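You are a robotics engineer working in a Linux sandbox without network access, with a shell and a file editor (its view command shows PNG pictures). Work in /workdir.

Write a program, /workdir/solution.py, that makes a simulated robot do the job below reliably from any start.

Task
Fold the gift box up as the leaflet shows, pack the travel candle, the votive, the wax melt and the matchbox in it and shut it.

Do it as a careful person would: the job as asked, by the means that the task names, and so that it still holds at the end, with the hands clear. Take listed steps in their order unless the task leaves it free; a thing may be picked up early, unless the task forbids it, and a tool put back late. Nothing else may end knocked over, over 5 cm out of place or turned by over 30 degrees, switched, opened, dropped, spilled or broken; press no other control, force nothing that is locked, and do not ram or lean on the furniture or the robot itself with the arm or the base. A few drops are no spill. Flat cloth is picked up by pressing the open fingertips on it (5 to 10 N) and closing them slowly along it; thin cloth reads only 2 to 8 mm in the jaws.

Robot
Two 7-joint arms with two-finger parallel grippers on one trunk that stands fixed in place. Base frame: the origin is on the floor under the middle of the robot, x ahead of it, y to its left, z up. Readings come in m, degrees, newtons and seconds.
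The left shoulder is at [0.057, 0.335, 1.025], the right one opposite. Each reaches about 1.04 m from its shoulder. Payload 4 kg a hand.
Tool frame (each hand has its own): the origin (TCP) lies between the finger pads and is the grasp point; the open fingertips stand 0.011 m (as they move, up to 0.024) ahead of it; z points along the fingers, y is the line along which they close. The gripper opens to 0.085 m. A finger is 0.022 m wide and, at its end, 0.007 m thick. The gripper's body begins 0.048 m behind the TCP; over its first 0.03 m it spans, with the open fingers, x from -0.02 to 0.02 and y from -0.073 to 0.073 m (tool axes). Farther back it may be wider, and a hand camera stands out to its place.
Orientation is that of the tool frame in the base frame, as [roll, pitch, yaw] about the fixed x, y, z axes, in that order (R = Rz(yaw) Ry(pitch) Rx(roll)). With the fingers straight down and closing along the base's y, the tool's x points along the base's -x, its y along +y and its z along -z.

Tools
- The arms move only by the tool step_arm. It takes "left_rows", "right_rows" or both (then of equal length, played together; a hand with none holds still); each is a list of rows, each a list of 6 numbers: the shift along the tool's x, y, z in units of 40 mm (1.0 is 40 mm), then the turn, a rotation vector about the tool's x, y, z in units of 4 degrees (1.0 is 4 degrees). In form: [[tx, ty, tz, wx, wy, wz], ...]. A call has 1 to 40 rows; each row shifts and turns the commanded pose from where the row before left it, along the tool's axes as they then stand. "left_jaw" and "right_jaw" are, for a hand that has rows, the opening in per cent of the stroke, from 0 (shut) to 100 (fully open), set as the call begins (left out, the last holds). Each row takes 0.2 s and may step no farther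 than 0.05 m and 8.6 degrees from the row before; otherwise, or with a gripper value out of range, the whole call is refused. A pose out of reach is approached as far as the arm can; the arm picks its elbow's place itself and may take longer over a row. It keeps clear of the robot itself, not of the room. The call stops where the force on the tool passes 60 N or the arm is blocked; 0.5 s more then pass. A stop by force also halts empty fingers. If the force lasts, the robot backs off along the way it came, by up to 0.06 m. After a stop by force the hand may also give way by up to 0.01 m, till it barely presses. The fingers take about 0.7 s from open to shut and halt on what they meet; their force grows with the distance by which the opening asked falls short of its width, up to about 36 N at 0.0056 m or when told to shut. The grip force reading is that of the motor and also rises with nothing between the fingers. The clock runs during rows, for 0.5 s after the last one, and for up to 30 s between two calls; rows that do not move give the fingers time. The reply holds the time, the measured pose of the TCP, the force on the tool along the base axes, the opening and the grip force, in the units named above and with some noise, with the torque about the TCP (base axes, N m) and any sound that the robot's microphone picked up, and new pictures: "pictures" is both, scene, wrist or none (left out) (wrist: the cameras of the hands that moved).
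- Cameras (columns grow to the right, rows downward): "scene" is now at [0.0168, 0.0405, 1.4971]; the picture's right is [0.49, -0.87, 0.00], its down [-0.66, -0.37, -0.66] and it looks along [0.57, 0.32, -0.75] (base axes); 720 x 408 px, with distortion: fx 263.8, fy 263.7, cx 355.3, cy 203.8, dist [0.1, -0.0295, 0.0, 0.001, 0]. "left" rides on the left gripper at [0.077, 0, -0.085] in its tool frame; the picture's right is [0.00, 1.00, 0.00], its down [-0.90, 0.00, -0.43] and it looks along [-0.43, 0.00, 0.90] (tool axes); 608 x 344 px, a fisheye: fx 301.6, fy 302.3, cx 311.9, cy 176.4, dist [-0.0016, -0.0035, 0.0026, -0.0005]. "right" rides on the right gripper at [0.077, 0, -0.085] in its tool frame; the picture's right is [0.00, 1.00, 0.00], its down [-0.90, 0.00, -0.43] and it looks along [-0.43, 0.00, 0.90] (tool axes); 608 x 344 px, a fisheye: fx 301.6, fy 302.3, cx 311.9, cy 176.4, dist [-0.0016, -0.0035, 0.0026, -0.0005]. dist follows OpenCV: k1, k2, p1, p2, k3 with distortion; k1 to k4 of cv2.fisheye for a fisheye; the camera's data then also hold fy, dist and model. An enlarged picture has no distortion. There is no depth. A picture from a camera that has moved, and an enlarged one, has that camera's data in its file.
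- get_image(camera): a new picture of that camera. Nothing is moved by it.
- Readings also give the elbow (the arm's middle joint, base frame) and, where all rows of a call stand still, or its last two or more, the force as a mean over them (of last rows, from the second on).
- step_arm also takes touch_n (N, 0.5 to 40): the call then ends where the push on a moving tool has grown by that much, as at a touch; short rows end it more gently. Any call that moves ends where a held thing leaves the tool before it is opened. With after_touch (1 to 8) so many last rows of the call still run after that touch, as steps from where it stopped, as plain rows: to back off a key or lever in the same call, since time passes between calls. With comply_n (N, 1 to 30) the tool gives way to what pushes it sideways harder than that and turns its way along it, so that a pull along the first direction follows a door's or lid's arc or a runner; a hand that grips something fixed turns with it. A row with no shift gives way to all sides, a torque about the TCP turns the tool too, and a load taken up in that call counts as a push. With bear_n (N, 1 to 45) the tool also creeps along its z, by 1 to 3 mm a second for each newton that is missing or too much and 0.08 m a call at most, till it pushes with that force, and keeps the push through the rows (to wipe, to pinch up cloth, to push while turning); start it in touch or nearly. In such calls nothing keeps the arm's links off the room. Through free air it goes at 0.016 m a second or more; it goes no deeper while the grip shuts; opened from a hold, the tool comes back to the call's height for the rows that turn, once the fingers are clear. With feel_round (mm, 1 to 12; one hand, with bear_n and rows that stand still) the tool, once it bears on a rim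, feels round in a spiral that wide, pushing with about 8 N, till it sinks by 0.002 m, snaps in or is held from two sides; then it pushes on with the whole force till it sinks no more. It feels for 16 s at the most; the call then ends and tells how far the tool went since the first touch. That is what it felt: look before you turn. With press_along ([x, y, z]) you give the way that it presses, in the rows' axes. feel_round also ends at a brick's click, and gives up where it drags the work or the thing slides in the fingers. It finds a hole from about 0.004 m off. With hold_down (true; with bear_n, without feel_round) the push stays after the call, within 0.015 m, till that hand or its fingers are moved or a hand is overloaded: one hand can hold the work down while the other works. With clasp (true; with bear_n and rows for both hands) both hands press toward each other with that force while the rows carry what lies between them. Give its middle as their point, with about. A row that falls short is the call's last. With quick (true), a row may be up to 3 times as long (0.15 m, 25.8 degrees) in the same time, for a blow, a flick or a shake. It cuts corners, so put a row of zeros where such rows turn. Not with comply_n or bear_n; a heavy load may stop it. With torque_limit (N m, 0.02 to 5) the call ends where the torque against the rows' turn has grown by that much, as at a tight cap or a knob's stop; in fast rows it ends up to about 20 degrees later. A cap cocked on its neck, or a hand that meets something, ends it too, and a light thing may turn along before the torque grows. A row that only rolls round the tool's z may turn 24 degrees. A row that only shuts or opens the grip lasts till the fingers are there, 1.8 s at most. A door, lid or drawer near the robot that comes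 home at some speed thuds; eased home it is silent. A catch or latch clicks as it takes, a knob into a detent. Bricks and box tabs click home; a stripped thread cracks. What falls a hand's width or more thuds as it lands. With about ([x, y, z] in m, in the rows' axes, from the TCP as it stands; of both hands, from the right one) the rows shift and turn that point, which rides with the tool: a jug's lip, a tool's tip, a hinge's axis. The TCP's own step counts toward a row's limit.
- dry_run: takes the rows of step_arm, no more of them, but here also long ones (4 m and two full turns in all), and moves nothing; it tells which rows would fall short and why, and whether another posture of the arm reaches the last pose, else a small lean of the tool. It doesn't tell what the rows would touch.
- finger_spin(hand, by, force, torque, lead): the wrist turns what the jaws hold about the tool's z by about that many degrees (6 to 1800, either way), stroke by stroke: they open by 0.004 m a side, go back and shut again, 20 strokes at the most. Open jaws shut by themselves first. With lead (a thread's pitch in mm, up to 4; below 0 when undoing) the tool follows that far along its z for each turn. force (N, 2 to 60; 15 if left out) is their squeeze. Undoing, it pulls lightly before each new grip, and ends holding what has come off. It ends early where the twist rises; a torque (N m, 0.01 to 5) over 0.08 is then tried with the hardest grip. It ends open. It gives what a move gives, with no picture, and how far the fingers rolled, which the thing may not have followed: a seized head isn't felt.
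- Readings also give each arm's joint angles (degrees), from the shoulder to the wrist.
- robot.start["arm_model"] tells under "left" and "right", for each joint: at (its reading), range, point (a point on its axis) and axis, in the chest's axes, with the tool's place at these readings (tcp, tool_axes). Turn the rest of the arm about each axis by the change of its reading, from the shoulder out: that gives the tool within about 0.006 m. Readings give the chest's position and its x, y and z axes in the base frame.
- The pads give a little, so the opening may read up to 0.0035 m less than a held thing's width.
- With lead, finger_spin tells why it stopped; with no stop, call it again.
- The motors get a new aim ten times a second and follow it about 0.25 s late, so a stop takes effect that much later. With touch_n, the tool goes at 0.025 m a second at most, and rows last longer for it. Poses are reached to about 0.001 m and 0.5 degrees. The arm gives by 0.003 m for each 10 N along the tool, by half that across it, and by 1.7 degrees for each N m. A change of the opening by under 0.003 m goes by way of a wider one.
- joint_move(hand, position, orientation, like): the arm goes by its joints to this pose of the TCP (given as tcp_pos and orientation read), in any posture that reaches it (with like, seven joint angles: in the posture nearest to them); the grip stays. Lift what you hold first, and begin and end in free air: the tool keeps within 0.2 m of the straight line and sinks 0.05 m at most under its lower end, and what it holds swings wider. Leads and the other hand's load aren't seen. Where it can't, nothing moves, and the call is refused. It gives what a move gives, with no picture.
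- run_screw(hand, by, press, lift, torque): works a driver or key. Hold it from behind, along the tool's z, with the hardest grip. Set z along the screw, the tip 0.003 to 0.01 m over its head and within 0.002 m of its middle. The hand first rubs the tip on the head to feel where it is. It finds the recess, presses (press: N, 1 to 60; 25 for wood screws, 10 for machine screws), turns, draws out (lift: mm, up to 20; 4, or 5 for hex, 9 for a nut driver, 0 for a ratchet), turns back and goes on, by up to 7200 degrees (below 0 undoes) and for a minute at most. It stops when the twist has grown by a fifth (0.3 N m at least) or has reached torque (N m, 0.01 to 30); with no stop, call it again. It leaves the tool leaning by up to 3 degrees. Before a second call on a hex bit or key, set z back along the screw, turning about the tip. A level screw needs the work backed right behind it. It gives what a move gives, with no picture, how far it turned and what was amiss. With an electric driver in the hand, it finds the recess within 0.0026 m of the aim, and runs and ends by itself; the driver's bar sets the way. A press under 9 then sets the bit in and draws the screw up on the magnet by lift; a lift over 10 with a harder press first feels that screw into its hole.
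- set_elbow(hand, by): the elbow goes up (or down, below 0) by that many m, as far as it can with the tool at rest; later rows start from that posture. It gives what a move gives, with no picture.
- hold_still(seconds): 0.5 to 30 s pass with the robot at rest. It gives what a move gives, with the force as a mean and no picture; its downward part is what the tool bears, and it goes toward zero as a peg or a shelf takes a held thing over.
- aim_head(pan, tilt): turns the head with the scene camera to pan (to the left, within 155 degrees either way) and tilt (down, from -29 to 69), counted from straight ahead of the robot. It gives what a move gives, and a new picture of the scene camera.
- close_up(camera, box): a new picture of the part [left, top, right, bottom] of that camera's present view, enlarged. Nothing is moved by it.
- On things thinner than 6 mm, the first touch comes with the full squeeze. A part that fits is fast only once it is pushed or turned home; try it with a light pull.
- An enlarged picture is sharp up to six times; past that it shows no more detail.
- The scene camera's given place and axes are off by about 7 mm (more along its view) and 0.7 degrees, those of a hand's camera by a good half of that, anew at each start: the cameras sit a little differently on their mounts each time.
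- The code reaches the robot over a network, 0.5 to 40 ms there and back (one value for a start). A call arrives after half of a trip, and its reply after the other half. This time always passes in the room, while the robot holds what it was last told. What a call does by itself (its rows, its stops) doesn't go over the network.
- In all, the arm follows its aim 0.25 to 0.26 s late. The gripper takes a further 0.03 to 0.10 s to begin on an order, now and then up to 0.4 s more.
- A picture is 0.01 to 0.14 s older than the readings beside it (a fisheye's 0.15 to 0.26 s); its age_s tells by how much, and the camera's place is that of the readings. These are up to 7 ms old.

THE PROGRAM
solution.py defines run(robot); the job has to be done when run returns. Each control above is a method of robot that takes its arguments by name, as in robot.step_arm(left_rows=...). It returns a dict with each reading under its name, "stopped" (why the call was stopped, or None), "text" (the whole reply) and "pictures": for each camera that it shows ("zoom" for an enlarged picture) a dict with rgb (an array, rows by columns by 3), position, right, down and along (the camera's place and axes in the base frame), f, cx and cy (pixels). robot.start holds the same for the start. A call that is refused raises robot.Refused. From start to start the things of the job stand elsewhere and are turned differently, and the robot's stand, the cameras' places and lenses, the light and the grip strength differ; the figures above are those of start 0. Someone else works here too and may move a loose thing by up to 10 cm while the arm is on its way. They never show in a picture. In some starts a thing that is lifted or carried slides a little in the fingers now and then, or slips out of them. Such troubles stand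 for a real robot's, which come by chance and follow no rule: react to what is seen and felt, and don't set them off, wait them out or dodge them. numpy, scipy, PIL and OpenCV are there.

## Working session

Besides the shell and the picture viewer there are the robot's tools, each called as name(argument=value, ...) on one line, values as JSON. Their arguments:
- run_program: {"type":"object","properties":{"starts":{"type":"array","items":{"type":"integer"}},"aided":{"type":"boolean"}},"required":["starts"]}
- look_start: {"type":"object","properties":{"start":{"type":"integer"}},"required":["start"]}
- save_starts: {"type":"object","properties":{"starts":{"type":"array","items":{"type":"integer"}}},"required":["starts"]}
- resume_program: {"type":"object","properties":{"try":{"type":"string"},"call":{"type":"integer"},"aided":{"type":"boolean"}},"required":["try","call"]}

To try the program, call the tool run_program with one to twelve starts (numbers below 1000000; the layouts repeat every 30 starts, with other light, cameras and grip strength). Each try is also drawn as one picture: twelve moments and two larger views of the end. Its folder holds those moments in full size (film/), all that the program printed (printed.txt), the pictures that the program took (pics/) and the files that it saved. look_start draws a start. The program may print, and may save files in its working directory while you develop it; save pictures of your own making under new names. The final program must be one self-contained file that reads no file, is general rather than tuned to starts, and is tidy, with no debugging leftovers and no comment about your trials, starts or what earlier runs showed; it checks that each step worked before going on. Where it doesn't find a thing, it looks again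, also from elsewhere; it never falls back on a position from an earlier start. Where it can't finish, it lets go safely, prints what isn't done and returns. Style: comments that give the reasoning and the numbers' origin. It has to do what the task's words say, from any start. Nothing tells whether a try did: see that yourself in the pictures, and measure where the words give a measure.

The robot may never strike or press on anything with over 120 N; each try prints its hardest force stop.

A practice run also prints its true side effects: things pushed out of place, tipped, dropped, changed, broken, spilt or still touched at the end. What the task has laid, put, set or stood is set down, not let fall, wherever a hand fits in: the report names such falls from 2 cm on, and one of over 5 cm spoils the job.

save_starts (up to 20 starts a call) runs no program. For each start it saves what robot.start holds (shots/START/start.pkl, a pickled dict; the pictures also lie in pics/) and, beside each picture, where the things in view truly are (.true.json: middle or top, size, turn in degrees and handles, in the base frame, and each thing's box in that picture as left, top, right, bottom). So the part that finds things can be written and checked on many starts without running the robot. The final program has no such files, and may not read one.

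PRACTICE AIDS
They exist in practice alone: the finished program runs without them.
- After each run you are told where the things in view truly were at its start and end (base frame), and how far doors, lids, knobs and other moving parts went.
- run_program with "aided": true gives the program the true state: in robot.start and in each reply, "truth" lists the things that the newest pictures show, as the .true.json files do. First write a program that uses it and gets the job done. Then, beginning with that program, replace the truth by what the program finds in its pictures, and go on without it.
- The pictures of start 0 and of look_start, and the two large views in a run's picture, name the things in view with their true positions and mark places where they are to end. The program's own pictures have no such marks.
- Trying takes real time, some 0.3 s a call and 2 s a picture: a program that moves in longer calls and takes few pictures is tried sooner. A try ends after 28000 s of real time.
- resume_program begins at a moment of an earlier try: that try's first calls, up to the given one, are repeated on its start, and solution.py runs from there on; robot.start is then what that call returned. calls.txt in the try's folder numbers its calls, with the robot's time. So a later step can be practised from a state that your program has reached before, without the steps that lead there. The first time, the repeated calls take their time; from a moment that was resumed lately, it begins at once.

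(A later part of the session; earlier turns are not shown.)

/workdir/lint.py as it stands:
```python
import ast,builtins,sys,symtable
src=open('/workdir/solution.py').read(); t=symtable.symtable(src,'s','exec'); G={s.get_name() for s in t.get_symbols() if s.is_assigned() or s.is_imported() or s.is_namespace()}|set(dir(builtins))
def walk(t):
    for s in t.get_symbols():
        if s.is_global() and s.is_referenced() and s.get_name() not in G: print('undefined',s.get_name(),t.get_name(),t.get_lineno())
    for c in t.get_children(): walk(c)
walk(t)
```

View /workdir/pics/m.png

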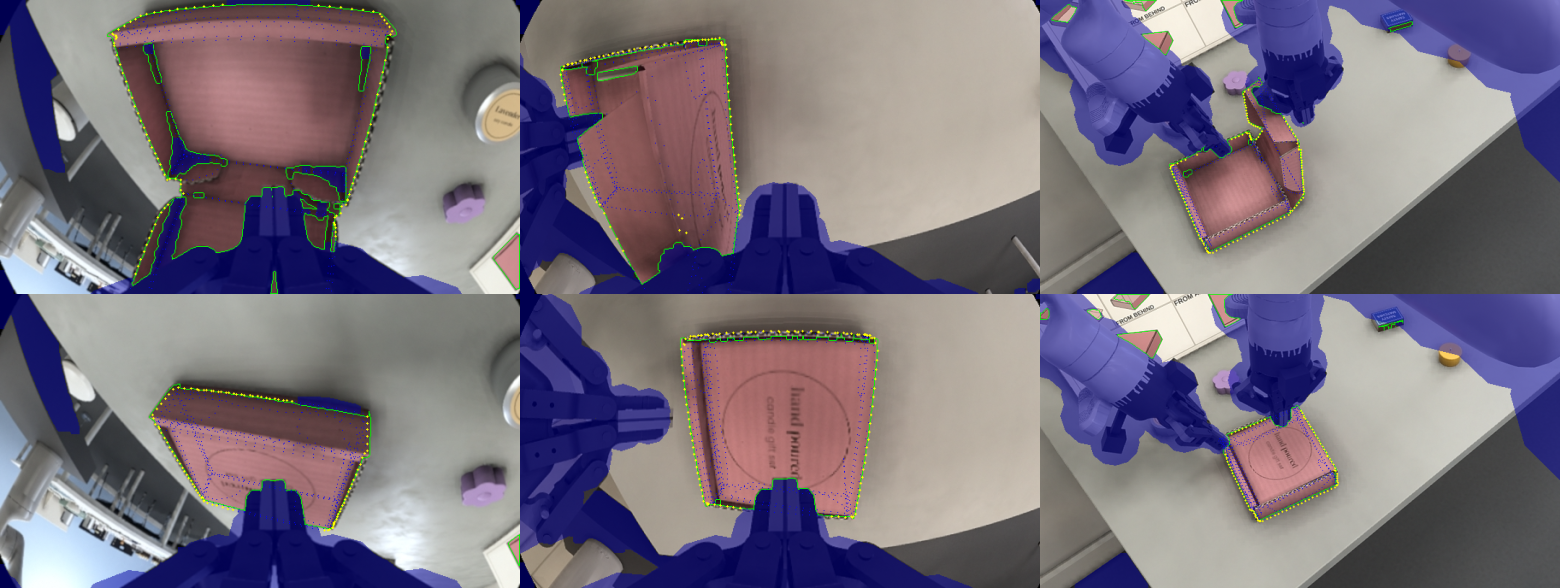

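```bash
cd /workdir; python3 lint.py; ./B
```

```text
(no output)
```

run_program(starts=[61,62,63,64,66,67,72,75], aided=true)

```text
start 61: the program ran to its end; ended at 492 s after 295 calls; force stops 0; side effects: none; picture: runs/070_start61/film.png
truly, at the start (base frame, m): gift box middle [0.456, -0.012, 0.741], turned -96.0 degrees; travel candle middle [0.413, 0.299, 0.753], turned 32.0 degrees; gift box inside top [0.457, -0.013, 0.743], turned -96.0 degrees; votive middle [0.376, -0.165, 0.754], turned -50.0 degrees; wax melt middle [0.503, 0.171, 0.749], turned 31.0 degrees; matchbox middle [0.425, -0.25, 0.748], turned -29.0 degrees; gift box right back ear middle [0.526, -0.11, 0.741], turned to 0.0 degrees (shut 90.0, open 0.0); gift box left side middle [0.466, 0.076, 0.741], turned to 0.0 degrees (shut 90.0, open 0.0); gift box right side middle [0.446, -0.101, 0.741], turned to 0.0 degrees (shut 90.0, open 0.0); gift box left front ear middle [0.384, 0.085, 0.741], turned to 0.0 degrees (shut 90.0, open 0.0); gift box left back ear middle [0.546, 0.067, 0.741], turned to 0.0 degrees (shut 90.0, open 0.0); gift box right lid wing middle [0.606, -0.109, 0.741], turned to 0.0 degrees (shut 90.0, open 0.0); heart note shelf middle [0.528, -0.393, 0.748], turned 0.0 degrees; gift box right front ear middle [0.364, -0.091, 0.741], turned to 0.0 degrees (shut 90.0, open 0.0); gift box back wall middle [0.537, -0.021, 0.741], turned to -0.0 degrees (shut 90.0, open 0.0); gift box left lid wing middle [0.624, 0.049, 0.741], turned to 0.0 degrees (shut 90.0, open 0.0)
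truly, at the end (base frame, m): gift box middle [0.469, 0.038, 0.741], turned -164.0 degrees; travel candle middle [0.413, 0.299, 0.753], turned 32.0 degrees; gift box inside top [0.469, 0.036, 0.743], turned -164.0 degrees; votive middle [0.364, -0.175, 0.754], turned -51.0 degrees; wax melt middle [0.561, 0.229, 0.749], turned 31.0 degrees; matchbox middle [0.425, -0.25, 0.748], turned -29.0 degrees; gift box inner wall middle [0.45, 0.105, 0.78], turned to 57.8 degrees (shut 90.0, open 0.0); gift box wall top middle [0.446, 0.121, 0.771], turned to 53.9 degrees (shut 90.0, open 0.0); gift box left front ear middle [0.503, 0.11, 0.761], turned to 91.8 degrees (shut 90.0, open 0.0); gift box right back ear middle [0.434, -0.035, 0.761], turned to 90.6 degrees (shut 90.0, open 0.0); gift box left back ear middle [0.537, -0.006, 0.761], turned to 91.5 degrees (shut 90.0, open 0.0); gift box front wall middle [0.449, 0.111, 0.755], turned to 48.5 degrees (shut 90.0, open 0.0); gift box right side middle [0.398, 0.018, 0.759], turned to 82.9 degrees (shut 90.0, open 0.0); gift box left side middle [0.54, 0.058, 0.759], turned to 82.9 degrees (shut 90.0, open 0.0); gift box back wall middle [0.491, -0.041, 0.742], turned to 0.0 degrees (shut 90.0, open 0.0); gift box right front ear middle [0.402, 0.082, 0.761], turned to 91.0 degrees (shut 90.0, open 0.0)
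truly, parts that move: gift box right back ear turns from 90 (shut) to 0 (open) degrees: 0 at the start, -78.9 to 172 on the way, 90.6 at the end; gift box left side turns from 90 (shut) to 0 (open) degrees: 0 at the start, 0 to 161.7 on the way, 82.9 at the end; gift box right side turns from 90 (shut) to 0 (open) degrees: 0 at the start, 0 to 161.8 on the way, 82.9 at the end; gift box left front ear turns from 90 (shut) to 0 (open) degrees: 0 at the start, -78.9 to 172 on the way, 91.8 at the end; gift box left back ear turns from 90 (shut) to 0 (open) degrees: 0 at the start, -78.8 to 172 on the way, 91.5 at the end; gift box right lid wing turns from 90 (shut) to 0 (open) degrees: 0 at the start, 0 to 0 on the way, -0 at the end; gift box right front ear turns from 90 (shut) to 0 (open) degrees: 0 at the start, -78.9 to 172 on the way, 91 at the end; gift box back wall turns from 90 (shut) to 0 (open) degrees: -0 at the start, -0 to 0.4 on the way, 0 at the end

start 62: the program ran to its end; ended at 809 s after 496 calls; force stops 0; side effects: none; picture: runs/070_start62/film.png
truly, at the start (base frame, m): gift box middle [0.598, -0.002, 0.741], turned -43.0 degrees; travel candle middle [0.401, 0.251, 0.753], turned -48.0 degrees; gift box inside top [0.599, -0.001, 0.743], turned -43.0 degrees; votive middle [0.68, -0.153, 0.754], turned -150.0 degrees; wax melt middle [0.523, 0.163, 0.749], turned 76.0 degrees; matchbox middle [0.749, -0.27, 0.748], turned -72.0 degrees; gift box inner wall middle [0.514, -0.092, 0.741], turned to 0.0 degrees (shut 90.0, open 0.0); gift box wall top middle [0.528, -0.077, 0.741], turned to 0.0 degrees (shut 90.0, open 0.0); gift box right front ear middle [0.607, -0.123, 0.741], turned to 0.0 degrees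 (shut 90.0, open 0.0); gift box front wall middle [0.542, -0.062, 0.741], turned to -0.0 degrees (shut 90.0, open 0.0); gift box left front ear middle [0.477, -0.001, 0.741], turned to 0.0 degrees (shut 90.0, open 0.0); gift box right side middle [0.663, -0.063, 0.741], turned to 0.0 degrees (shut 90.0, open 0.0); gift box left back ear middle [0.589, 0.117, 0.741], turned to 0.0 degrees (shut 90.0, open 0.0); gift box left side middle [0.533, 0.059, 0.741], turned to 0.0 degrees (shut 90.0, open 0.0); gift box left lid wing middle [0.65, 0.169, 0.741], turned to 0.0 degrees (shut 90.0, open 0.0); gift box back wall middle [0.654, 0.057, 0.741], turned to -0.0 degrees (shut 90.0, open 0.0)
truly, at the end (base frame, m): gift box middle [0.49, 0.148, 0.741], turned -163.0 degrees; gift box inside top [0.491, 0.146, 0.743], turned -163.0 degrees; gift box lid middle [0.492, 0.142, 0.778], turned to 91.9 degrees (shut 90.0, open 0.0); gift box wall top middle [0.473, 0.207, 0.777], turned to 86.8 degrees (shut 90.0, open 0.0); gift box lid flap middle [0.475, 0.199, 0.766], turned to 86.9 degrees (shut 90.0, open 0.0); gift box left front ear middle [0.521, 0.221, 0.759], turned to 89.4 degrees (shut 90.0, open 0.0); gift box front wall middle [0.472, 0.21, 0.759], turned to 89.1 degrees (shut 90.0, open 0.0); gift box inner wall middle [0.474, 0.203, 0.76], turned to 92.0 degrees (shut 90.0, open 0.0); gift box back wall middle [0.509, 0.086, 0.759], turned to 86.9 degrees (shut 90.0, open 0.0); gift box left lid wing middle [0.555, 0.163, 0.765], turned to 91.6 degrees (shut 90.0, open 0.0); gift box right lid wing middle [0.428, 0.125, 0.765], turned to 92.1 degrees (shut 90.0, open 0.0); gift box left side middle [0.559, 0.169, 0.759], turned to 88.5 degrees (shut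 90.0, open 0.0); gift box right side middle [0.421, 0.127, 0.759], turned to 88.5 degrees (shut 90.0, open 0.0); leaflet middle [0.843, 0.329, 0.873], turned -46.0 degrees
truly, parts that move: gift box inner wall turns from 90 (shut) to 0 (open) degrees: 0 at the start, 0 to 120.1 on the way, 92 at the end; gift box wall top turns from 90 (shut) to 0 (open) degrees: 0 at the start, 0 to 88.9 on the way, 86.8 at the end; gift box right front ear turns from 90 (shut) to 0 (open) degrees: 0 at the start, -78 to 172 on the way, 89.4 at the end; gift box front wall turns from 90 (shut) to 0 (open) degrees: -0 at the start, -0 to 92.1 on the way, 89.1 at the end; gift box left front ear turns from 90 (shut) to 0 (open) degrees: 0 at the start, -78.9 to 172.1 on the way, 89.4 at the end; gift box right side turns from 90 (shut) to 0 (open) degrees: 0 at the start, 0 to 161 on the way, 88.5 at the end; gift box left back ear turns from 90 (shut) to 0 (open) degrees: 0 at the start, -78.8 to 172.1 on the way, 89.1 at the end; gift box left side turns from 90 (shut) to 0 (open) degrees: 0 at the start, 0 to 161.5 on the way, 88.5 at the end

start 63: the program ran to its end; ended at 514 s after 302 calls; force stops 0; side effects: none; picture: runs/070_start63/film.png
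truly, at the start (base frame, m): gift box middle [0.428, -0.037, 0.741], turned -131.0 degrees; travel candle middle [0.375, 0.298, 0.753], turned 21.0 degrees; gift box inside top [0.429, -0.038, 0.743], turned -131.0 degrees; votive middle [0.46, -0.267, 0.754], turned -161.0 degrees; wax melt middle [0.649, 0.072, 0.749], turned 4.0 degrees; matchbox middle [0.614, -0.29, 0.748], turned -97.0 degrees; gift box left front ear middle [0.423, 0.084, 0.741], turned to 0.0 degrees (shut 90.0, open 0.0); gift box left side middle [0.486, 0.03, 0.741], turned to 0.0 degrees (shut 90.0, open 0.0); heart note shelf middle [0.528, -0.393, 0.748], turned 0.0 degrees; gift box right lid wing middle [0.498, -0.202, 0.741], turned to 0.0 degrees (shut 90.0, open 0.0); gift box right back ear middle [0.431, -0.157, 0.741], turned to 0.0 degrees (shut 90.0, open 0.0); gift box left back ear middle [0.547, -0.023, 0.741], turned to 0.0 degrees (shut 90.0, open 0.0); gift box front wall middle [0.365, 0.016, 0.741], turned to -0.0 degrees (shut 90.0, open 0.0); gift box wall top middle [0.35, 0.03, 0.741], turned to 0.0 degrees (shut 90.0, open 0.0); gift box inner wall middle [0.334, 0.043, 0.741], turned to 0.0 degrees (shut 90.0, open 0.0); base note shelf middle [0.528, -0.469, 0.748], turned 0.0 degrees
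truly, at the end (base frame, m): gift box middle [0.444, 0.048, 0.742], turned -164.0 degrees; travel candle middle [0.375, 0.298, 0.753], turned 21.0 degrees; gift box inside top [0.444, 0.047, 0.743], turned -164.0 degrees; votive middle [0.46, -0.267, 0.754], turned -161.0 degrees; wax melt middle [0.649, 0.072, 0.749], turned 4.0 degrees; matchbox middle [0.614, -0.29, 0.748], turned -97.0 degrees; gift box right front ear middle [0.377, 0.092, 0.761], turned to 90.9 degrees (shut 90.0, open 0.0); gift box inner wall middle [0.418, 0.14, 0.774], turned to 4.7 degrees (shut 90.0, open 0.0); gift box left front ear middle [0.478, 0.126, 0.762], turned to 76.9 degrees (shut 90.0, open 0.0); gift box right side middle [0.374, 0.028, 0.759], turned to 84.5 degrees (shut 90.0, open 0.0); gift box wall top middle [0.417, 0.142, 0.753], turned to 80.6 degrees (shut 90.0, open 0.0); gift box left side middle [0.516, 0.069, 0.759], turned to 79.8 degrees (shut 90.0, open 0.0); gift box front wall middle [0.422, 0.126, 0.746], turned to 13.6 degrees (shut 90.0, open 0.0); gift box right back ear middle [0.409, -0.024, 0.761], turned to 93.2 degrees (shut 90.0, open 0.0); gift box left back ear middle [0.513, 0.005, 0.762], turned to 91.0 degrees (shut 90.0, open 0.0); gift box back wall middle [0.466, -0.03, 0.742], turned to -0.1 degrees (shut 90.0, open 0.0)
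truly, parts that move: gift box left front ear turns from 90 (shut) to 0 (open) degrees: 0 at the start, -78.9 to 172 on the way, 76.9 at the end; gift box left side turns from 90 (shut) to 0 (open) degrees: 0 at the start, 0 to 161.5 on the way, 79.8 at the end; gift box right lid wing turns from 90 (shut) to 0 (open) degrees: 0 at the start, 0 to 0.1 on the way, 0.1 at the end; gift box right back ear turns from 90 (shut) to 0 (open) degrees: 0 at the start, -78.9 to 172 on the way, 93.2 at the end; gift box left back ear turns from 90 (shut) to 0 (open) degrees: 0 at the start, -78.9 to 172 on the way, 91 at the end; gift box front wall turns from 90 (shut) to 0 (open) degrees: -0 at the start, -0.1 to 91.8 on the way, 13.6 at the end; gift box wall top turns from 90 (shut) to 0 (open) degrees: 0 at the start, 0 to 156 on the way, 80.6 at the end; gift box inner wall turns from 90 (shut) to 0 (open) degrees: 0 at the start, 0 to 33.5 on the way, 4.7 at the end

start 64: the program ran to its end; ended at 832 s after 498 calls; force stops 0; side effects: none; picture: runs/070_start64/film.png
truly, at the start (base frame, m): gift box middle [0.598, -0.028, 0.741], turned -53.0 degrees; travel candle middle [0.436, 0.022, 0.753], turned 23.0 degrees; gift box inside top [0.599, -0.027, 0.743], turned -53.0 degrees; votive middle [0.841, -0.044, 0.754], turned -85.0 degrees; wax melt middle [0.545, 0.292, 0.749], turned 164.0 degrees; matchbox middle [0.799, -0.257, 0.748], turned -19.0 degrees; gift box left back ear middle [0.61, 0.092, 0.741], turned to 0.0 degrees (shut 90.0, open 0.0); gift box left side middle [0.545, 0.044, 0.741], turned to 0.0 degrees (shut 90.0, open 0.0); gift box right front ear middle [0.586, -0.148, 0.741], turned to 0.0 degrees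 (shut 90.0, open 0.0); gift box inner wall middle [0.499, -0.102, 0.741], turned to 0.0 degrees (shut 90.0, open 0.0); gift box wall top middle [0.516, -0.089, 0.741], turned to 0.0 degrees (shut 90.0, open 0.0); gift box front wall middle [0.533, -0.077, 0.741], turned to -0.0 degrees (shut 90.0, open 0.0); gift box left lid wing middle [0.679, 0.132, 0.741], turned to 0.0 degrees (shut 90.0, open 0.0); gift box left front ear middle [0.479, -0.006, 0.741], turned to 0.0 degrees (shut 90.0, open 0.0); gift box right side middle [0.652, -0.099, 0.741], turned to 0.0 degrees (shut 90.0, open 0.0); gift box back wall middle [0.664, 0.021, 0.741], turned to -0.0 degrees (shut 90.0, open 0.0)
truly, at the end (base frame, m): gift box middle [0.489, 0.154, 0.741], turned -163.0 degrees; gift box inside top [0.489, 0.152, 0.743], turned -163.0 degrees; gift box lid middle [0.49, 0.149, 0.776], turned to 91.3 degrees (shut 90.0, open 0.0); gift box wall top middle [0.471, 0.212, 0.777], turned to 89.0 degrees (shut 90.0, open 0.0); gift box left front ear middle [0.519, 0.227, 0.759], turned to 89.4 degrees (shut 90.0, open 0.0); gift box lid flap middle [0.473, 0.205, 0.762], turned to 88.6 degrees (shut 90.0, open 0.0); gift box front wall middle [0.47, 0.215, 0.759], turned to 89.1 degrees (shut 90.0, open 0.0); gift box inner wall middle [0.472, 0.209, 0.759], turned to 89.9 degrees (shut 90.0, open 0.0); gift box back wall middle [0.507, 0.092, 0.759], turned to 89.2 degrees (shut 90.0, open 0.0); gift box left lid wing middle [0.553, 0.17, 0.763], turned to 91.6 degrees (shut 90.0, open 0.0); gift box right lid wing middle [0.426, 0.131, 0.763], turned to 92.5 degrees (shut 90.0, open 0.0); gift box left side middle [0.557, 0.175, 0.759], turned to 88.7 degrees (shut 90.0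, open 0.0); gift box right side middle [0.42, 0.133, 0.759], turned to 88.7 degrees (shut 90.0, open 0.0); leaflet middle [0.909, 0.17, 0.873], turned -48.0 degrees
truly, parts that move: gift box left back ear turns from 90 (shut) to 0 (open) degrees: 0 at the start, -78.9 to 172.1 on the way, 89.4 at the end; gift box left side turns from 90 (shut) to 0 (open) degrees: 0 at the start, 0 to 161.6 on the way, 88.7 at the end; gift box right front ear turns from 90 (shut) to 0 (open) degrees: 0 at the start, -78.9 to 172.1 on the way, 89.4 at the end; gift box inner wall turns from 90 (shut) to 0 (open) degrees: 0 at the start, 0 to 108.7 on the way, 89.9 at the end; gift box wall top turns from 90 (shut) to 0 (open) degrees: 0 at the start, 0 to 97.3 on the way, 89 at the end; gift box front wall turns from 90 (shut) to 0 (open) degrees: -0 at the start, -0 to 91.9 on the way, 89.1 at the end; gift box left lid wing turns from 90 (shut) to 0 (open) degrees: 0 at the start, 0 to 172 on the way, 91.6 at the end; gift box left front ear turns from 90 (shut) to 0 (open) degrees: 0 at the start, -78.9 to 172 on the way, 89.4 at the end

start 66: the program ran to its end; ended at 448 s after 258 calls; force stops 0; side effects: none; picture: runs/070_start66/film.png
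truly, at the start (base frame, m): gift box middle [0.545, 0.231, 0.741], turned 154.0 degrees; travel candle middle [0.359, 0.25, 0.753], turned 127.0 degrees; gift box inside top [0.544, 0.229, 0.743], turned 154.0 degrees; votive middle [0.624, -0.061, 0.754], turned -67.0 degrees; wax melt middle [0.39, 0.173, 0.749], turned 44.0 degrees; matchbox middle [0.815, -0.077, 0.748], turned -156.0 degrees; gift box right front ear middle [0.502, 0.343, 0.741], turned to 0.0 degrees (shut 90.0, open 0.0); gift box wall top middle [0.591, 0.323, 0.741], turned to 0.0 degrees (shut 90.0, open 0.0); gift box inner wall middle [0.6, 0.341, 0.741], turned to 0.0 degrees (shut 90.0, open 0.0); gift box front wall middle [0.581, 0.304, 0.741], turned to -0.0 degrees (shut 90.0, open 0.0); gift box right side middle [0.465, 0.27, 0.741], turned to 0.0 degrees (shut 90.0, open 0.0); gift box right back ear middle [0.43, 0.197, 0.741], turned to 0.0 degrees (shut 90.0, open 0.0); gift box left front ear middle [0.661, 0.265, 0.741], turned to 0.0 degrees (shut 90.0, open 0.0); gift box back wall middle [0.509, 0.157, 0.741], turned to -0.0 degrees (shut 90.0, open 0.0); gift box left side middle [0.625, 0.191, 0.741], turned to 0.0 degrees (shut 90.0, open 0.0); leaflet middle [0.816, 0.386, 0.873], turned -50.0 degrees
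truly, at the end (base frame, m): gift box middle [0.514, 0.191, 0.741], turned 153.0 degrees; travel candle middle [0.359, 0.25, 0.753], turned 127.0 degrees; gift box inside top [0.513, 0.19, 0.743], turned 153.0 degrees; votive middle [0.624, -0.061, 0.754], turned -67.0 degrees; wax melt middle [0.43, 0.38, 0.749], turned 45.0 degrees; matchbox middle [0.815, -0.077, 0.748], turned -156.0 degrees; gift box inner wall middle [0.552, 0.267, 0.786], turned to 53.1 degrees (shut 90.0, open 0.0); gift box wall top middle [0.555, 0.273, 0.768], turned to 25.3 degrees (shut 90.0, open 0.0); gift box right back ear middle [0.435, 0.163, 0.764], turned to 88.8 degrees (shut 90.0, open 0.0); gift box left front ear middle [0.589, 0.22, 0.762], turned to 92.4 degrees (shut 90.0, open 0.0); gift box front wall middle [0.549, 0.26, 0.753], turned to 41.1 degrees (shut 90.0, open 0.0); gift box right side middle [0.446, 0.226, 0.758], turned to 73.7 degrees (shut 90.0, open 0.0); gift box left back ear middle [0.535, 0.113, 0.762], turned to 90.9 degrees (shut 90.0, open 0.0); gift box right front ear middle [0.493, 0.274, 0.764], turned to 80.8 degrees (shut 90.0, open 0.0); gift box back wall middle [0.477, 0.118, 0.742], turned to 0.0 degrees (shut 90.0, open 0.0); gift box left side middle [0.58, 0.157, 0.759], turned to 80.2 degrees (shut 90.0, open 0.0)
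truly, parts that move: gift box right front ear turns from 90 (shut) to 0 (open) degrees: 0 at the start, -78.9 to 172 on the way, 80.8 at the end; gift box wall top turns from 90 (shut) to 0 (open) degrees: 0 at the start, 0 to 57.9 on the way, 25.3 at the end; gift box inner wall turns from 90 (shut) to 0 (open) degrees: 0 at the start, 0 to 98.2 on the way, 53.1 at the end; gift box front wall turns from 90 (shut) to 0 (open) degrees: -0 at the start, -0 to 93.1 on the way, 41.1 at the end; gift box right side turns from 90 (shut) to 0 (open) degrees: 0 at the start, 0 to 161.7 on the way, 73.7 at the end; gift box right back ear turns from 90 (shut) to 0 (open) degrees: 0 at the start, -78.8 to 172 on the way, 88.8 at the end; gift box left front ear turns from 90 (shut) to 0 (open) degrees: 0 at the start, -78.9 to 172 on the way, 92.4 at the end; gift box back wall turns from 90 (shut) to 0 (open) degrees: -0 at the start, -0 to 0.5 on the way, 0 at the end

start 67: the program ran to its end; ended at 521 s after 300 calls; force stops 0; side effects: none; picture: runs/070_start67/film.png
truly, at the start (base frame, m): gift box middle [0.468, -0.328, 0.741], turned -123.0 degrees; travel candle middle [0.459, -0.05, 0.753], turned 59.0 degrees; gift box inside top [0.469, -0.329, 0.743], turned -123.0 degrees; votive middle [0.45, -0.491, 0.754], turned 63.0 degrees; wax melt middle [0.524, -0.175, 0.749], turned 116.0 degrees; matchbox middle [0.505, -0.639, 0.748], turned -107.0 degrees; gift box right side middle [0.419, -0.403, 0.741], turned to 0.0 degrees (shut 90.0, open 0.0); gift box right back ear middle [0.487, -0.447, 0.741], turned to 0.0 degrees (shut 90.0, open 0.0); gift box right front ear middle [0.351, -0.358, 0.741], turned to 0.0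 degrees (shut 90.0, open 0.0); gift box right lid wing middle [0.558, -0.483, 0.741], turned to 0.0 degrees (shut 90.0, open 0.0); gift box back wall middle [0.536, -0.373, 0.741], turned to -0.0 degrees (shut 90.0, open 0.0); gift box left front ear middle [0.448, -0.209, 0.741], turned to 0.0 degrees (shut 90.0, open 0.0); gift box front wall middle [0.399, -0.284, 0.741], turned to -0.0 degrees (shut 90.0, open 0.0); gift box wall top middle [0.382, -0.272, 0.741], turned to 0.0 degrees (shut 90.0, open 0.0); gift box inner wall middle [0.365, -0.261, 0.741], turned to 0.0 degrees (shut 90.0, open 0.0); gift box lid middle [0.6, -0.415, 0.741], turned to -0.0 degrees (shut 90.0, open 0.0)
truly, at the end (base frame, m): gift box middle [0.393, -0.104, 0.741], turned -166.0 degrees; travel candle middle [0.576, -0.043, 0.753], turned 60.0 degrees; gift box inside top [0.393, -0.106, 0.743], turned -166.0 degrees; votive middle [0.45, -0.491, 0.754], turned 63.0 degrees; wax melt middle [0.591, -0.158, 0.749], turned 118.0 degrees; matchbox middle [0.505, -0.639, 0.748], turned -107.0 degrees; gift box inner wall middle [0.376, -0.037, 0.784], turned to 44.6 degrees (shut 90.0, open 0.0); gift box wall top middle [0.372, -0.022, 0.772], turned to 54.7 degrees (shut 90.0, open 0.0); gift box left front ear middle [0.429, -0.033, 0.761], turned to 91.0 degrees (shut 90.0, open 0.0); gift box left back ear middle [0.459, -0.15, 0.761], turned to 90.7 degrees (shut 90.0, open 0.0); gift box right back ear middle [0.356, -0.176, 0.76], turned to 91.4 degrees (shut 90.0, open 0.0); gift box front wall middle [0.375, -0.031, 0.755], turned to 50.5 degrees (shut 90.0, open 0.0); gift box back wall middle [0.412, -0.184, 0.742], turned to 0.0 degrees (shut 90.0, open 0.0); gift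 box left side middle [0.464, -0.087, 0.759], turned to 84.4 degrees (shut 90.0, open 0.0); gift box right side middle [0.322, -0.122, 0.759], turned to 85.8 degrees (shut 90.0, open 0.0); gift box right front ear middle [0.328, -0.058, 0.76], turned to 89.9 degrees (shut 90.0, open 0.0)
truly, parts that move: gift box right side turns from 90 (shut) to 0 (open) degrees: 0 at the start, 0 to 161.9 on the way, 85.8 at the end; gift box right back ear turns from 90 (shut) to 0 (open) degrees: 0 at the start, -78.8 to 172 on the way, 91.4 at the end; gift box right front ear turns from 90 (shut) to 0 (open) degrees: 0 at the start, -78.8 to 172 on the way, 89.9 at the end; gift box right lid wing turns from 90 (shut) to 0 (open) degrees: 0 at the start, 0 to 0.3 on the way, 0.3 at the end; gift box back wall turns from 90 (shut) to 0 (open) degrees: -0 at the start, -0 to 0.3 on the way, 0 at the end; gift box left front ear turns from 90 (shut) to 0 (open) degrees: 0 at the start, -78.8 to 172 on the way, 91 at the end; gift box front wall turns from 90 (shut) to 0 (open) degrees: -0 at the start, -0 to 90.9 on the way, 50.5 at the end; gift box wall top turns from 90 (shut) to 0 (open) degrees: 0 at the start, 0 to 97.9 on the way, 54.7 at the end

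start 72: the program ran to its end; ended at 990 s after 559 calls; force stops 0; side effects: none; picture: runs/070_start72/film.png
truly, at the start (base frame, m): gift box middle [0.518, -0.535, 0.741], turned 82.0 degrees; travel candle middle [0.515, -0.25, 0.753], turned 88.0 degrees; gift box inside top [0.516, -0.534, 0.743], turned 82.0 degrees; votive middle [0.682, -0.762, 0.754], turned 87.0 degrees; wax melt middle [0.473, -0.338, 0.749], turned 124.0 degrees; matchbox middle [0.461, -0.757, 0.748], turned -167.0 degrees; gift box left back ear middle [0.425, -0.611, 0.741], turned to 0.0 degrees (shut 90.0, open 0.0); gift box left side middle [0.505, -0.623, 0.741], turned to 0.0 degrees (shut 90.0, open 0.0); gift box back wall middle [0.437, -0.523, 0.741], turned to -0.0 degrees (shut 90.0, open 0.0); gift box left lid wing middle [0.347, -0.591, 0.741], turned to 0.0 degrees (shut 90.0, open 0.0); gift box left front ear middle [0.586, -0.634, 0.741], turned to 0.0 degrees (shut 90.0, open 0.0); gift box lid middle [0.361, -0.512, 0.741], turned to -0.0 degrees (shut 90.0, open 0.0); gift box front wall middle [0.599, -0.546, 0.741], turned to -0.0 degrees (shut 90.0, open 0.0); gift box right back ear middle [0.45, -0.435, 0.741], turned to 0.0 degrees (shut 90.0, open 0.0); gift box right side middle [0.53, -0.446, 0.741], turned to 0.0 degrees (shut 90.0, open 0.0); gift box wall top middle [0.619, -0.549, 0.741], turned to -0.0 degrees (shut 90.0, open 0.0)
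truly, at the end (base frame, m): gift box middle [0.47, -0.234, 0.741], turned -163.0 degrees; gift box inside top [0.471, -0.236, 0.743], turned -163.0 degrees; gift box wall top middle [0.452, -0.176, 0.777], turned to 90.2 degrees (shut 90.0, open 0.0); gift box lid middle [0.472, -0.24, 0.775], turned to 93.5 degrees (shut 90.0, open 0.0); gift box front wall middle [0.451, -0.173, 0.759], turned to 89.1 degrees (shut 90.0, open 0.0); gift box inner wall middle [0.453, -0.179, 0.759], turned to 88.6 degrees (shut 90.0, open 0.0); gift box lid flap middle [0.454, -0.183, 0.76], turned to 86.2 degrees (shut 90.0, open 0.0); gift box right front ear middle [0.404, -0.191, 0.759], turned to 89.4 degrees (shut 90.0, open 0.0); gift box back wall middle [0.49, -0.296, 0.759], turned to 88.3 degrees (shut 90.0, open 0.0); gift box right lid wing middle [0.408, -0.258, 0.762], turned to 92.5 degrees (shut 90.0, open 0.0); gift box left side middle [0.539, -0.213, 0.759], turned to 89.9 degrees (shut 90.0, open 0.0); gift box right side middle [0.402, -0.255, 0.759], turned to 89.0 degrees (shut 90.0, open 0.0)
truly, parts that move: gift box left back ear turns from 90 (shut) to 0 (open) degrees: 0 at the start, -78.8 to 172.1 on the way, 90.8 at the end; gift box left side turns from 90 (shut) to 0 (open) degrees: 0 at the start, 0 to 161.5 on the way, 89.9 at the end; gift box back wall turns from 90 (shut) to 0 (open) degrees: -0 at the start, -0 to 90.9 on the way, 88.3 at the end; gift box left lid wing turns from 90 (shut) to 0 (open) degrees: 0 at the start, 0 to 172 on the way, 91.9 at the end; gift box left front ear turns from 90 (shut) to 0 (open) degrees: 0 at the start, -78.9 to 172.1 on the way, 89.4 at the end; gift box lid turns from 90 (shut) to 0 (open)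 degrees: -0 at the start, -0.2 to 93.5 on the way, 93.5 at the end; gift box front wall turns from 90 (shut) to 0 (open) degrees: -0 at the start, -0 to 91.9 on the way, 89.1 at the end; gift box right back ear turns from 90 (shut) to 0 (open) degrees: 0 at the start, -78.9 to 172.1 on the way, 89.3 at the end

start 75: the program ran to its end; ended at 565 s after 313 calls; force stops 0; side effects: none; picture: runs/070_start75/film.png
truly, at the start (base frame, m): gift box middle [0.452, -0.317, 0.741], turned 89.0 degrees; travel candle middle [0.42, -0.503, 0.753], turned 100.0 degrees; gift box inside top [0.45, -0.317, 0.743], turned 89.0 degrees; votive middle [0.583, -0.587, 0.754], turned -131.0 degrees; wax melt middle [0.412, -0.145, 0.749], turned -58.0 degrees; matchbox middle [0.339, -0.566, 0.748], turned 13.0 degrees; gift box left front ear middle [0.532, -0.408, 0.741], turned to 0.0 degrees (shut 90.0, open 0.0); gift box left side middle [0.45, -0.407, 0.741], turned to 0.0 degrees (shut 90.0, open 0.0); gift box left back ear middle [0.369, -0.404, 0.741], turned to 0.0 degrees (shut 90.0, open 0.0); gift box front wall middle [0.534, -0.319, 0.741], turned to -0.0 degrees (shut 90.0, open 0.0); gift box wall top middle [0.555, -0.32, 0.741], turned to -0.0 degrees (shut 90.0, open 0.0); gift box inner wall middle [0.575, -0.32, 0.741], turned to -0.0 degrees (shut 90.0, open 0.0); heart note shelf middle [0.478, -0.793, 0.748], turned 0.0 degrees; gift box right back ear middle [0.373, -0.227, 0.741], turned to 0.0 degrees (shut 90.0, open 0.0); leaflet middle [0.829, -0.444, 0.873], turned -90.0 degrees; gift box right side middle [0.454, -0.228, 0.741], turned to 0.0 degrees (shut 90.0, open 0.0)
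truly, at the end (base frame, m): gift box middle [0.478, -0.181, 0.742], turned -174.0 degrees; travel candle middle [0.425, -0.522, 0.753], turned 100.0 degrees; gift box inside top [0.479, -0.183, 0.743], turned -174.0 degrees; votive middle [0.583, -0.587, 0.754], turned -131.0 degrees; wax melt middle [0.335, -0.102, 0.749], turned -58.0 degrees; matchbox middle [0.339, -0.566, 0.748], turned 13.0 degrees; gift box right front ear middle [0.42, -0.122, 0.76], turned to 79.0 degrees (shut 90.0, open 0.0); gift box inner wall middle [0.469, -0.093, 0.771], turned to 27.7 degrees (shut 90.0, open 0.0); gift box left front ear middle [0.524, -0.116, 0.761], turned to 91.3 degrees (shut 90.0, open 0.0); gift box right side middle [0.406, -0.188, 0.759], turned to 85.5 degrees (shut 90.0, open 0.0); gift box left side middle [0.552, -0.174, 0.759], turned to 83.0 degrees (shut 90.0, open 0.0); gift box wall top middle [0.468, -0.084, 0.753], turned to 79.4 degrees (shut 90.0, open 0.0); gift box front wall middle [0.47, -0.1, 0.746], turned to 13.8 degrees (shut 90.0, open 0.0); gift box right back ear middle [0.432, -0.246, 0.76], turned to 92.7 degrees (shut 90.0, open 0.0); gift box left back ear middle [0.538, -0.236, 0.761], turned to 91.1 degrees (shut 90.0, open 0.0); gift box back wall middle [0.487, -0.262, 0.742], turned to -0.2 degrees (shut 90.0, open 0.0)
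truly, parts that move: gift box left front ear turns from 90 (shut) to 0 (open) degrees: 0 at the start, -78.9 to 172.1 on the way, 91.3 at the end; gift box left side turns from 90 (shut) to 0 (open) degrees: 0 at the start, 0 to 161.8 on the way, 83 at the end; gift box left back ear turns from 90 (shut) to 0 (open) degrees: 0 at the start, -78.9 to 172.1 on the way, 91.1 at the end; gift box front wall turns from 90 (shut) to 0 (open) degrees: -0 at the start, -0.1 to 91.2 on the way, 13.8 at the end; gift box wall top turns from 90 (shut) to 0 (open) degrees: -0 at the start, -0 to 142.1 on the way, 79.4 at the end; gift box inner wall turns from 90 (shut) to 0 (open) degrees: -0 at the start, -0 to 54.6 on the way, 27.7 at the end; gift box right back ear turns from 90 (shut) to 0 (open) degrees: 0 at the start, -78.8 to 172.1 on the way, 92.7 at the end; gift box right side turns from 90 (shut) to 0 (open) degrees: 0 at the start, 0 to 161.5 on the way, 85.5 at the end
```

```bash
cd /workdir; for s in 61 62 63 64 66 67 72 75; do ./L $s | grep -a "runs/\|STEP\|FAILED\|STOP\|ALL DONE\|FLIP" | sed 's/STEP \([0-9]*\) [a-z_]* .*/S\1/' | tr '\n' ' ' | cut -c1-900; echo; done
```

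```text
/workdir/runs/070_start61 [0 0s] S0 [23 54s] S1 [35 80s] S2 [71 138s] S3 [107 187s] S4 [138 235s] S5 [169 280s] S6 [293 488s] FAILED Failed('the card did not stay folded' fold_next:2094 < attempt:2100 < run:2220 

/workdir/runs/070_start62 [0 0s] S0 [22 48s] S1 [46 94s] S2 [68 127s] S3 [93 164s] S4 [122 205s] S5 [187 306s] S6 [220 360s] STOP stopped in row 4 (left hand: the held thing left the tool; the commanded pose is now the measured one [222 363s] STOP stopped in row 3 (left hand: the held thing left the tool; the commanded pose is now the measured one [241 390s] S7 [270 441s] S8 [288 472s] S9 [311 507s] S10 [337 554s] S11 [360 588s] S12 [382 631s] S13 [398 654s] S14 [416 681s] S15 [431 709s] S16 [446 734s] S17 [494 806s] ALL DONE 

/workdir/runs/070_start63 [0 0s] S0 [22 51s] S1 [34 78s] S2 [56 114s] S3 [83 158s] S4 [112 197s] S5 [154 261s] S6 [246 421s] STOP stopped in row 2 (left hand: the held thing left the tool; the commanded pose is now the measured one [300 510s] FAILED Failed('the card did not stay folded' fold_next:2094 < attempt:2100 < run:2220 

/workdir/runs/070_start64 [0 0s] S0 [22 48s] S1 [46 92s] S2 [68 128s] S3 [93 165s] S4 [121 206s] S5 [164 271s] S6 [239 407s] S7 [268 461s] S8 [288 494s] S9 [311 532s] S10 [338 576s] S11 [361 611s] S12 [382 653s] S13 [402 688s] S14 [429 730s] S15 [444 748s] S16 [471 792s] S17 [496 828s] ALL DONE 

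/workdir/runs/070_start66 [0 0s] S0 [20 39s] S1 [44 88s] S2 [66 122s] S3 [90 163s] S4 [121 218s] S5 [152 274s] S6 [174 313s] STOP stopped in row 4 (left hand: the held thing left the tool; the commanded pose is now the measured one [177 321s] STOP stopped in row 3 (left hand: the held thing left the tool; the commanded pose is now the measured one [201 360s] STOP stopped in row 4 (left hand: the held thing left the tool; the commanded pose is now the measured one [226 401s] STOP stopped in row 4 (left hand: the held thing left the tool; the commanded pose is now the measured one [250 441s] STOP stopped in row 4 (left hand: the held thing left the tool; the commanded pose is now the measured one [256 444s] FAILED Failed('the card did not stay folded' fold_next:2094 < attempt:2100 < run:2220 

/workdir/runs/070_start67 [0 0s] S0 [21 46s] S1 [32 73s] S2 [55 110s] S3 [92 171s] S4 [172 307s] S5 [201 345s] S6 [298 518s] FAILED Failed('the card did not stay folded' fold_next:2094 < attempt:2100 < run:2220 

/workdir/runs/070_start72 [0 0s] S0 [21 46s] S1 [54 106s] STOP stopped in row 3 (right hand: the held thing left the tool; the commanded pose is now the measured one [104 181s] S2 [128 223s] S3 [152 265s] S4 [180 302s] S5 [222 388s] S6 [255 459s] STOP stopped in row 7 (left hand: the arm was blocked; the commanded pose is now the measured one [261 464s] S7 [313 560s] S8 [332 588s] S9 [355 624s] S10 [379 660s] S11 [406 715s] S12 [431 769s] S13 [446 797s] S14 [473 841s] S15 [488 864s] S16 [506 905s] S17 [557 986s] ALL DONE 

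/workdir/runs/070_start75 [0 0s] S0 [21 48s] S1 [45 92s] S2 [68 127s] S3 [105 188s] S4 [160 303s] S5 [191 352s] S6 [216 412s] STOP stopped in row 1 (right hand: the held thing left the tool; the commanded pose is now the measured one [218 414s] STOP stopped in row 3 (right hand: the held thing left the tool; the commanded pose is now the measured one [241 450s] STOP stopped in row 1 (right hand: the held thing left the tool; the commanded pose is now the measured one [311 562s] FAILED Failed('the card did not stay folded' fold_next:2094 < attempt:2100 < run:2220 
```

```bash
cd /workdir; for s in 61 63 64 66 67 75 62 72; do ./L $s 6 | sed '/STEP 7/,$d' | sed 's/ back=[0-9/]*//;s/LBE=[0-9/]*//;s/RBE=[0-9/]*//;s/the commanded pose.*//' | cut -c1-210; done
```

```text
/workdir/runs/070_start61
[169 280s] STEP 6 fold_next fold the front wall over and lock it
[169 280s] stageplan 2.2s goal [475 50 739.7 195] [16, 16, 16, 16, 16, 16, 16, 16]
[176 293s] pick wax melt left ([525.8, 169.1, 739.7], [3.2, -1.1], [0, 0, -0] 46.0
[181 300s] set_down wax melt [560 230 739.7] high 0.0
[184 306s] look2 0.98 at [446 -10 264] err [0.5 2] -0.7 LS=81 LFE=96/92  RS=82 RFE=91 
[193 318s] look2 0.83 at [480 50 195] err [-1 1.5] -0.3 LS=80/85 LFE=96/92  RS=86/83 RFE=91 
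[203 331s] hold 5.6s worker left cam (-90, -180 margin 16 holder [0.4 25.7 6.6] [12 -25.1 -104.7] [-0 0.8 21.4]
[222 363s] look3 0.94 at [477 46 196] err [-1.1 1.3] 0.2 front=51 top=36/54 inner=68/58 LS=81/85 LFE=96/88  RS=91/86 RFE=91/88 
[233 375s] hold 1.0s worker left cam (-90, -180 margin 16 holder [0.8 26.1 6.5] [12.3 -25.2 -104.6] [0 0.1 21.4]
[246 402s] look3 0.92 at [473 44 196] err [-1.7 1.1] -0.7 front=46 top=41/54 inner=71/58 LS=80/84 LFE=96/92  RS=90/84 RFE=91 
[257 414s] hold 1.3s worker left cam (-90, -180 margin 16 holder [0.1 26.9 6.7] [11.8 -25.4 -104.5] [-0.1 -0.1 21.7]
[270 445s] look3 0.95 at [471 42 196] err [-0.8 1.1] 0.3 front=50 top=36/54 inner=69/58 LS=81/85 LFE=96/92  RS=91/86 RFE=91 
[280 457s] hold 1.0s worker left cam (-90, -180 margin 16 holder [-0.5 27.2 6.5] [12.2 -25.3 -104.6] [-0.8 -0.2 21.6]
[293 488s] look3 0.94 at [468 39 196] err [-0.8 0.9] 0.3 front=49 top=37/54 inner=69/58 LS=80/83 LFE=96/92  RS=88/83 RFE=91 
[293 488s] FAILED Failed('the card did not stay folded' fold_next:2094 < attempt:2100 < run:2220
/workdir/runs/070_start63
[154 261s] STEP 6 fold_next fold the front wall over and lock it
[165 276s] hold 1.2s worker left cam (-90, -180 margin 16 holder [-4.8 28.9 6.9] [3.1 -35.7 45.3] [1.5 0.6 21.2]
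[194 328s] look3 0.51 at [476 54 195] err [-0.8 1.7] 0.4 front=27/19 top=47/92 inner=23/7 LS=85/80 LFE=94/91  RS=85/80 RFE=92 
[201 340s] look3 0.67 at [476 53 194] err [-1 0.3] 0.6 front=31/19 top=54/92 inner=29/7 LS=77/80 LFE=94/91  RS=85/80 RFE=92 
[206 346s] hold 1.8s worker left cam (-90, -180 margin 16 holder [-5.3 29.1 7.3] [2.8 -35.9 44.4] [1.2 0.5 21]
[229 390s] look3 0.89 at [462 51 195] err [-1.4 1.1] 0.4 front=21/14 top=54/81 inner=29/5 LS=79 LFE=94/83  RS=85 RFE=92 
[240 406s] hold 1.0s worker left cam (-90, -180 margin 16 holder [13.4 27.3 7.2] [2.6 -35.8 44.5] [1.3 0.5 21.6]
[246 421s] STOP stopped in row 2 (left hand: the held thing left the tool; 
[265 448s] look3 0.83 at [452 51 197] err [-1.8 1.9] -0.1 front=21/14 top=54/84 inner=33/5 LS=78 LFE=94/85  RS=92/84 RFE=92 
[277 468s] hold 3.0s worker left cam (-90, -180 margin 15 holder [13.1 27.6 7.1] [4.2 -35.8 46.8] [1.8 1.1 21.2]
[300 510s] look3 0.86 at [442 48 196] err [-2.2 1] 0.2 front=21/14 top=53/81 inner=29/5 LS=78 LFE=94/77  RS=90/84 RFE=92 
[300 510s] FAILED Failed('the card did not stay folded' fold_next:2094 < attempt:2100 < run:2220
/workdir/runs/070_start64
[164 271s] STEP 6 fold_next fold the front wall over and lock it
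[164 271s] stageplan 10.2s goal [500 150 739.7 195] [16, 16, 16, 16, 16, 16, 16, 16]
[171 291s] pick wax melt left ([548.6, 292.3, 739.7], [-2.6, -2.3], [0, 0, -150] 44.6
[176 299s] set_down wax melt [605 320 739.7] high 0.0
[183 309s] pick travel candle left ([425.9, 79.5, 739.7], [-0.9, -1.5], [13 , 7.5, -150] 47.7
[188 319s] set_down travel candle [680 380 739.7] high 0.0
[191 324s] look2 0.97 at [586 -29 302] err [-0.4 0.5] -0.4 LS=81 LFE=89  RS=81 RFE=91 
[200 338s] look2 0.92 at [497 149 195] err [1.1 -1.8] -0.4 LS=83 LFE=89  RS=81/84 RFE=91 
[209 350s] hold 13.7s worker left cam (-90, -180 margin 16 holder [-0.6 26.9 6.5] [2.3 -27.7 -44.7] [-1.1 -0 20.7]
[231 401s] heard: click, click
[239 407s] look3 0.96 at [495 151 196] err [-0.6 0.1] 0.3 front=89 top=87 inner=92 LS=87 LFE=89  RS=86 RFE=89 
/workdir/runs/070_start66
[152 274s] STEP 6 fold_next fold the front wall over and lock it
[162 286s] hold 0.9s worker left cam (90, 180 margin 4 holder [10.5 29.5 8.3] [-35.5 4.2 213.1] [0.9 0 18.7]
[174 313s] STOP stopped in row 4 (left hand: the held thing left the tool; 
[177 321s] STOP stopped in row 3 (left hand: the held thing left the tool; 
[183 324s] look3 0.77 at [526 208 153] err [-0.8 1.8] -0.0 front=54/52 top=48/26 inner=29/54 LS=83 LFE=92  RS=85/75 RFE=89 
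[193 336s] hold 1.0s worker left cam (90, 180 margin 9 holder [8.8 28.9 8.2] [-36 4.5 213.2] [1.5 0.8 18.6]
[201 360s] STOP stopped in row 4 (left hand: the held thing left the tool; 
[207 364s] look3 0.81 at [522 204 153] err [0.1 2.3] -0.0 front=45/41 top=45/24 inner=27/52 LS=83/80 LFE=92  RS=84/74 RFE=89/80 
[217 376s] hold 1.0s worker left cam (90, 180 margin 9 holder [8.1 31.1 8.2] [-35.7 4.7 213.2] [1 1.6 18.8]
[226 401s] STOP stopped in row 4 (left hand: the held thing left the tool; 
[232 404s] look3 0.83 at [519 197 153] err [-0.4 1.6] 0.3 front=42 top=51/26 inner=31/54 LS=85/80 LFE=92  RS=85/75 RFE=89/80 
[242 417s] hold 1.2s worker left cam (90, 180 margin 9 holder [9.9 30.1 8.1] [-36 4.7 212.5] [0.6 -0.1 19.7]
[250 441s] STOP stopped in row 4 (left hand: the held thing left the tool; 
[256 444s] look3 0.82 at [514 193 153] err [-0.7 1.9] 0.1 front=41 top=52/25 inner=31/53 LS=84/80 LFE=92  RS=84/74 RFE=89/81 
[256 444s] FAILED Failed('the card did not stay folded' fold_next:2094 < attempt:2100 < run:2220
/workdir/runs/070_start67
[201 345s] STEP 6 fold_next fold the front wall over and lock it
[213 366s] hold 4.0s worker left cam (-90, -180 margin 16 holder [12.2 27.8 7] [2.6 -35.9 44.6] [4.1 2.3 21.9]
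[232 398s] look3 0.96 at [397 -99 194] err [0.2 0.9] -0.1 front=51 top=62/55 inner=38/45 LS=85 LFE=91/87  RS=86 RFE=90 
[243 414s] hold 3.9s worker left cam (-90, -180 margin 16 holder [13.4 27.5 7.2] [2.5 -36 44] [3 1 22.4]
[256 440s] look3 0.95 at [395 -100 194] err [-0.5 0.8] -0.2 front=50 top=64/55 inner=36/45 LS=82 LFE=91  RS=83 RFE=90 
[264 454s] hold 4.2s worker left cam (-90, -180 margin 16 holder [-5.9 30.6 7] [2.5 -35.9 43.8] [3 1.2 22.2]
[277 479s] look3 0.97 at [394 -102 194] err [-0.2 0.9] 0.1 front=52 top=62/55 inner=38/45 LS=85 LFE=91  RS=85 RFE=90 
[285 492s] hold 3.9s worker left cam (-90, -180 margin 16 holder [-5.5 29.1 7.2] [2.4 -36 43.8] [3 2 22.2]
[298 518s] look3 0.98 at [393 -103 194] err [-0.3 0.7] 0.1 front=52 top=61/55 inner=37/45 LS=84 LFE=91  RS=85 RFE=89 
[298 518s] FAILED Failed('the card did not stay folded' fold_next:2094 < attempt:2100 < run:2220
/workdir/runs/070_start75
[191 352s] STEP 6 fold_next fold the front wall over and lock it
[203 383s] hold 4.0s worker right cam (-90, -180 margin 11 holder [10.4 35.7 9] [-34.5 -10.2 -164] [-0.5 0.2 18.7]
[216 412s] STOP stopped in row 1 (right hand: the held thing left the tool; 
[218 414s] STOP stopped in row 3 (right hand: the held thing left the tool; 
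[224 418s] look3 0.75 at [488 -213 195] err [1.2 0.5] -0.3 front=53 top=35/57 inner=68/29 LS=84 LFE=92  RS=85 RFE=92/90 
[234 431s] hold 3.1s worker right cam (-90, -180 margin 11 holder [9.6 34.9 9.1] [-34.6 -9.6 -164.3] [0 0.3 18.7]
[241 450s] STOP stopped in row 1 (right hand: the held thing left the tool; 
[248 454s] look3 0.86 at [481 -207 196] err [-0.9 2.8] -0.5 front=55/48 top=32/57 inner=66/29 LS=87 LFE=90/85  RS=86 RFE=92/84 
[257 467s] hold 3.6s worker right cam (-90, -180 margin 11 holder [8.9 36.3 9] [-34.7 -9.8 -165] [0.1 0.4 18.5]
[279 506s] look3 0.74 at [484 -193 188] err [-0.7 1.3] -0.1 front=48/18 top=39/82 inner=11/29 LS=80/83 LFE=91  RS=83 RFE=92 
[283 513s] look3 0.55 at [487 -192 188] err [2.7 2] -0.4 front=48/18 top=39/82 inner=11/29 LS=82 LFE=91  RS=83 RFE=92 
[288 520s] hold 4.5s worker right cam (-90, -180 margin 15 holder [9.1 35.5 8.7] [-31.8 -16.9 -141.6] [-0.7 0.7 19.2]
[311 562s] look3 0.71 at [478 -179 186] err [0 1.8] 0.2 front=49/14 top=39/79 inner=11/28 LS=81 LFE=91  RS=82/86 RFE=92/79 
[311 562s] FAILED Failed('the card did not stay folded' fold_next:2094 < attempt:2100 < run:2220
/workdir/runs/070_start62
[187 306s] STEP 6 fold_next fold the front wall over and lock it
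[194 316s] pick travel candle left ([454.1, 350.9, 739.7], [-0.1, 2.1], [14.5, 3.9, 15] 47.8
[199 324s] set_down travel candle [485 365 739.7] high 0.0
[210 337s] hold 1.2s worker left cam (-90, -180 margin 16 holder [-6 29.6 7.4] [3.5 -36 45.6] [-0.3 0.2 20.2]
[220 360s] STOP stopped in row 4 (left hand: the held thing left the tool; 
[222 363s] STOP stopped in row 3 (left hand: the held thing left the tool; 
[233 384s] heard: click, click
[241 390s] look3 0.93 at [497 147 196] err [0.5 -1.6] -0.2 front=81/89 top=87 inner=92 LS=87 LFE=89  RS=90 RFE=89 
/workdir/runs/070_start72
[222 388s] STEP 6 fold_next fold the front wall over and lock it
[234 409s] hold 0.8s worker right cam (-90, 0 margin 16 holder [-0.5 27.1 6.8] [12.2 25.3 104.5] [0.5 -0.3 18]
[253 455s] heard: click, click
[255 459s] STOP stopped in row 7 (left hand: the arm was blocked; 
[261 464s] look3 0.90 at [478 -296 345] err [1.4 -0.7] 0.4 front=86/89 top=87/90 inner=92/88 LS=90 LFE=89  RS=84/89 RFE=89 
```

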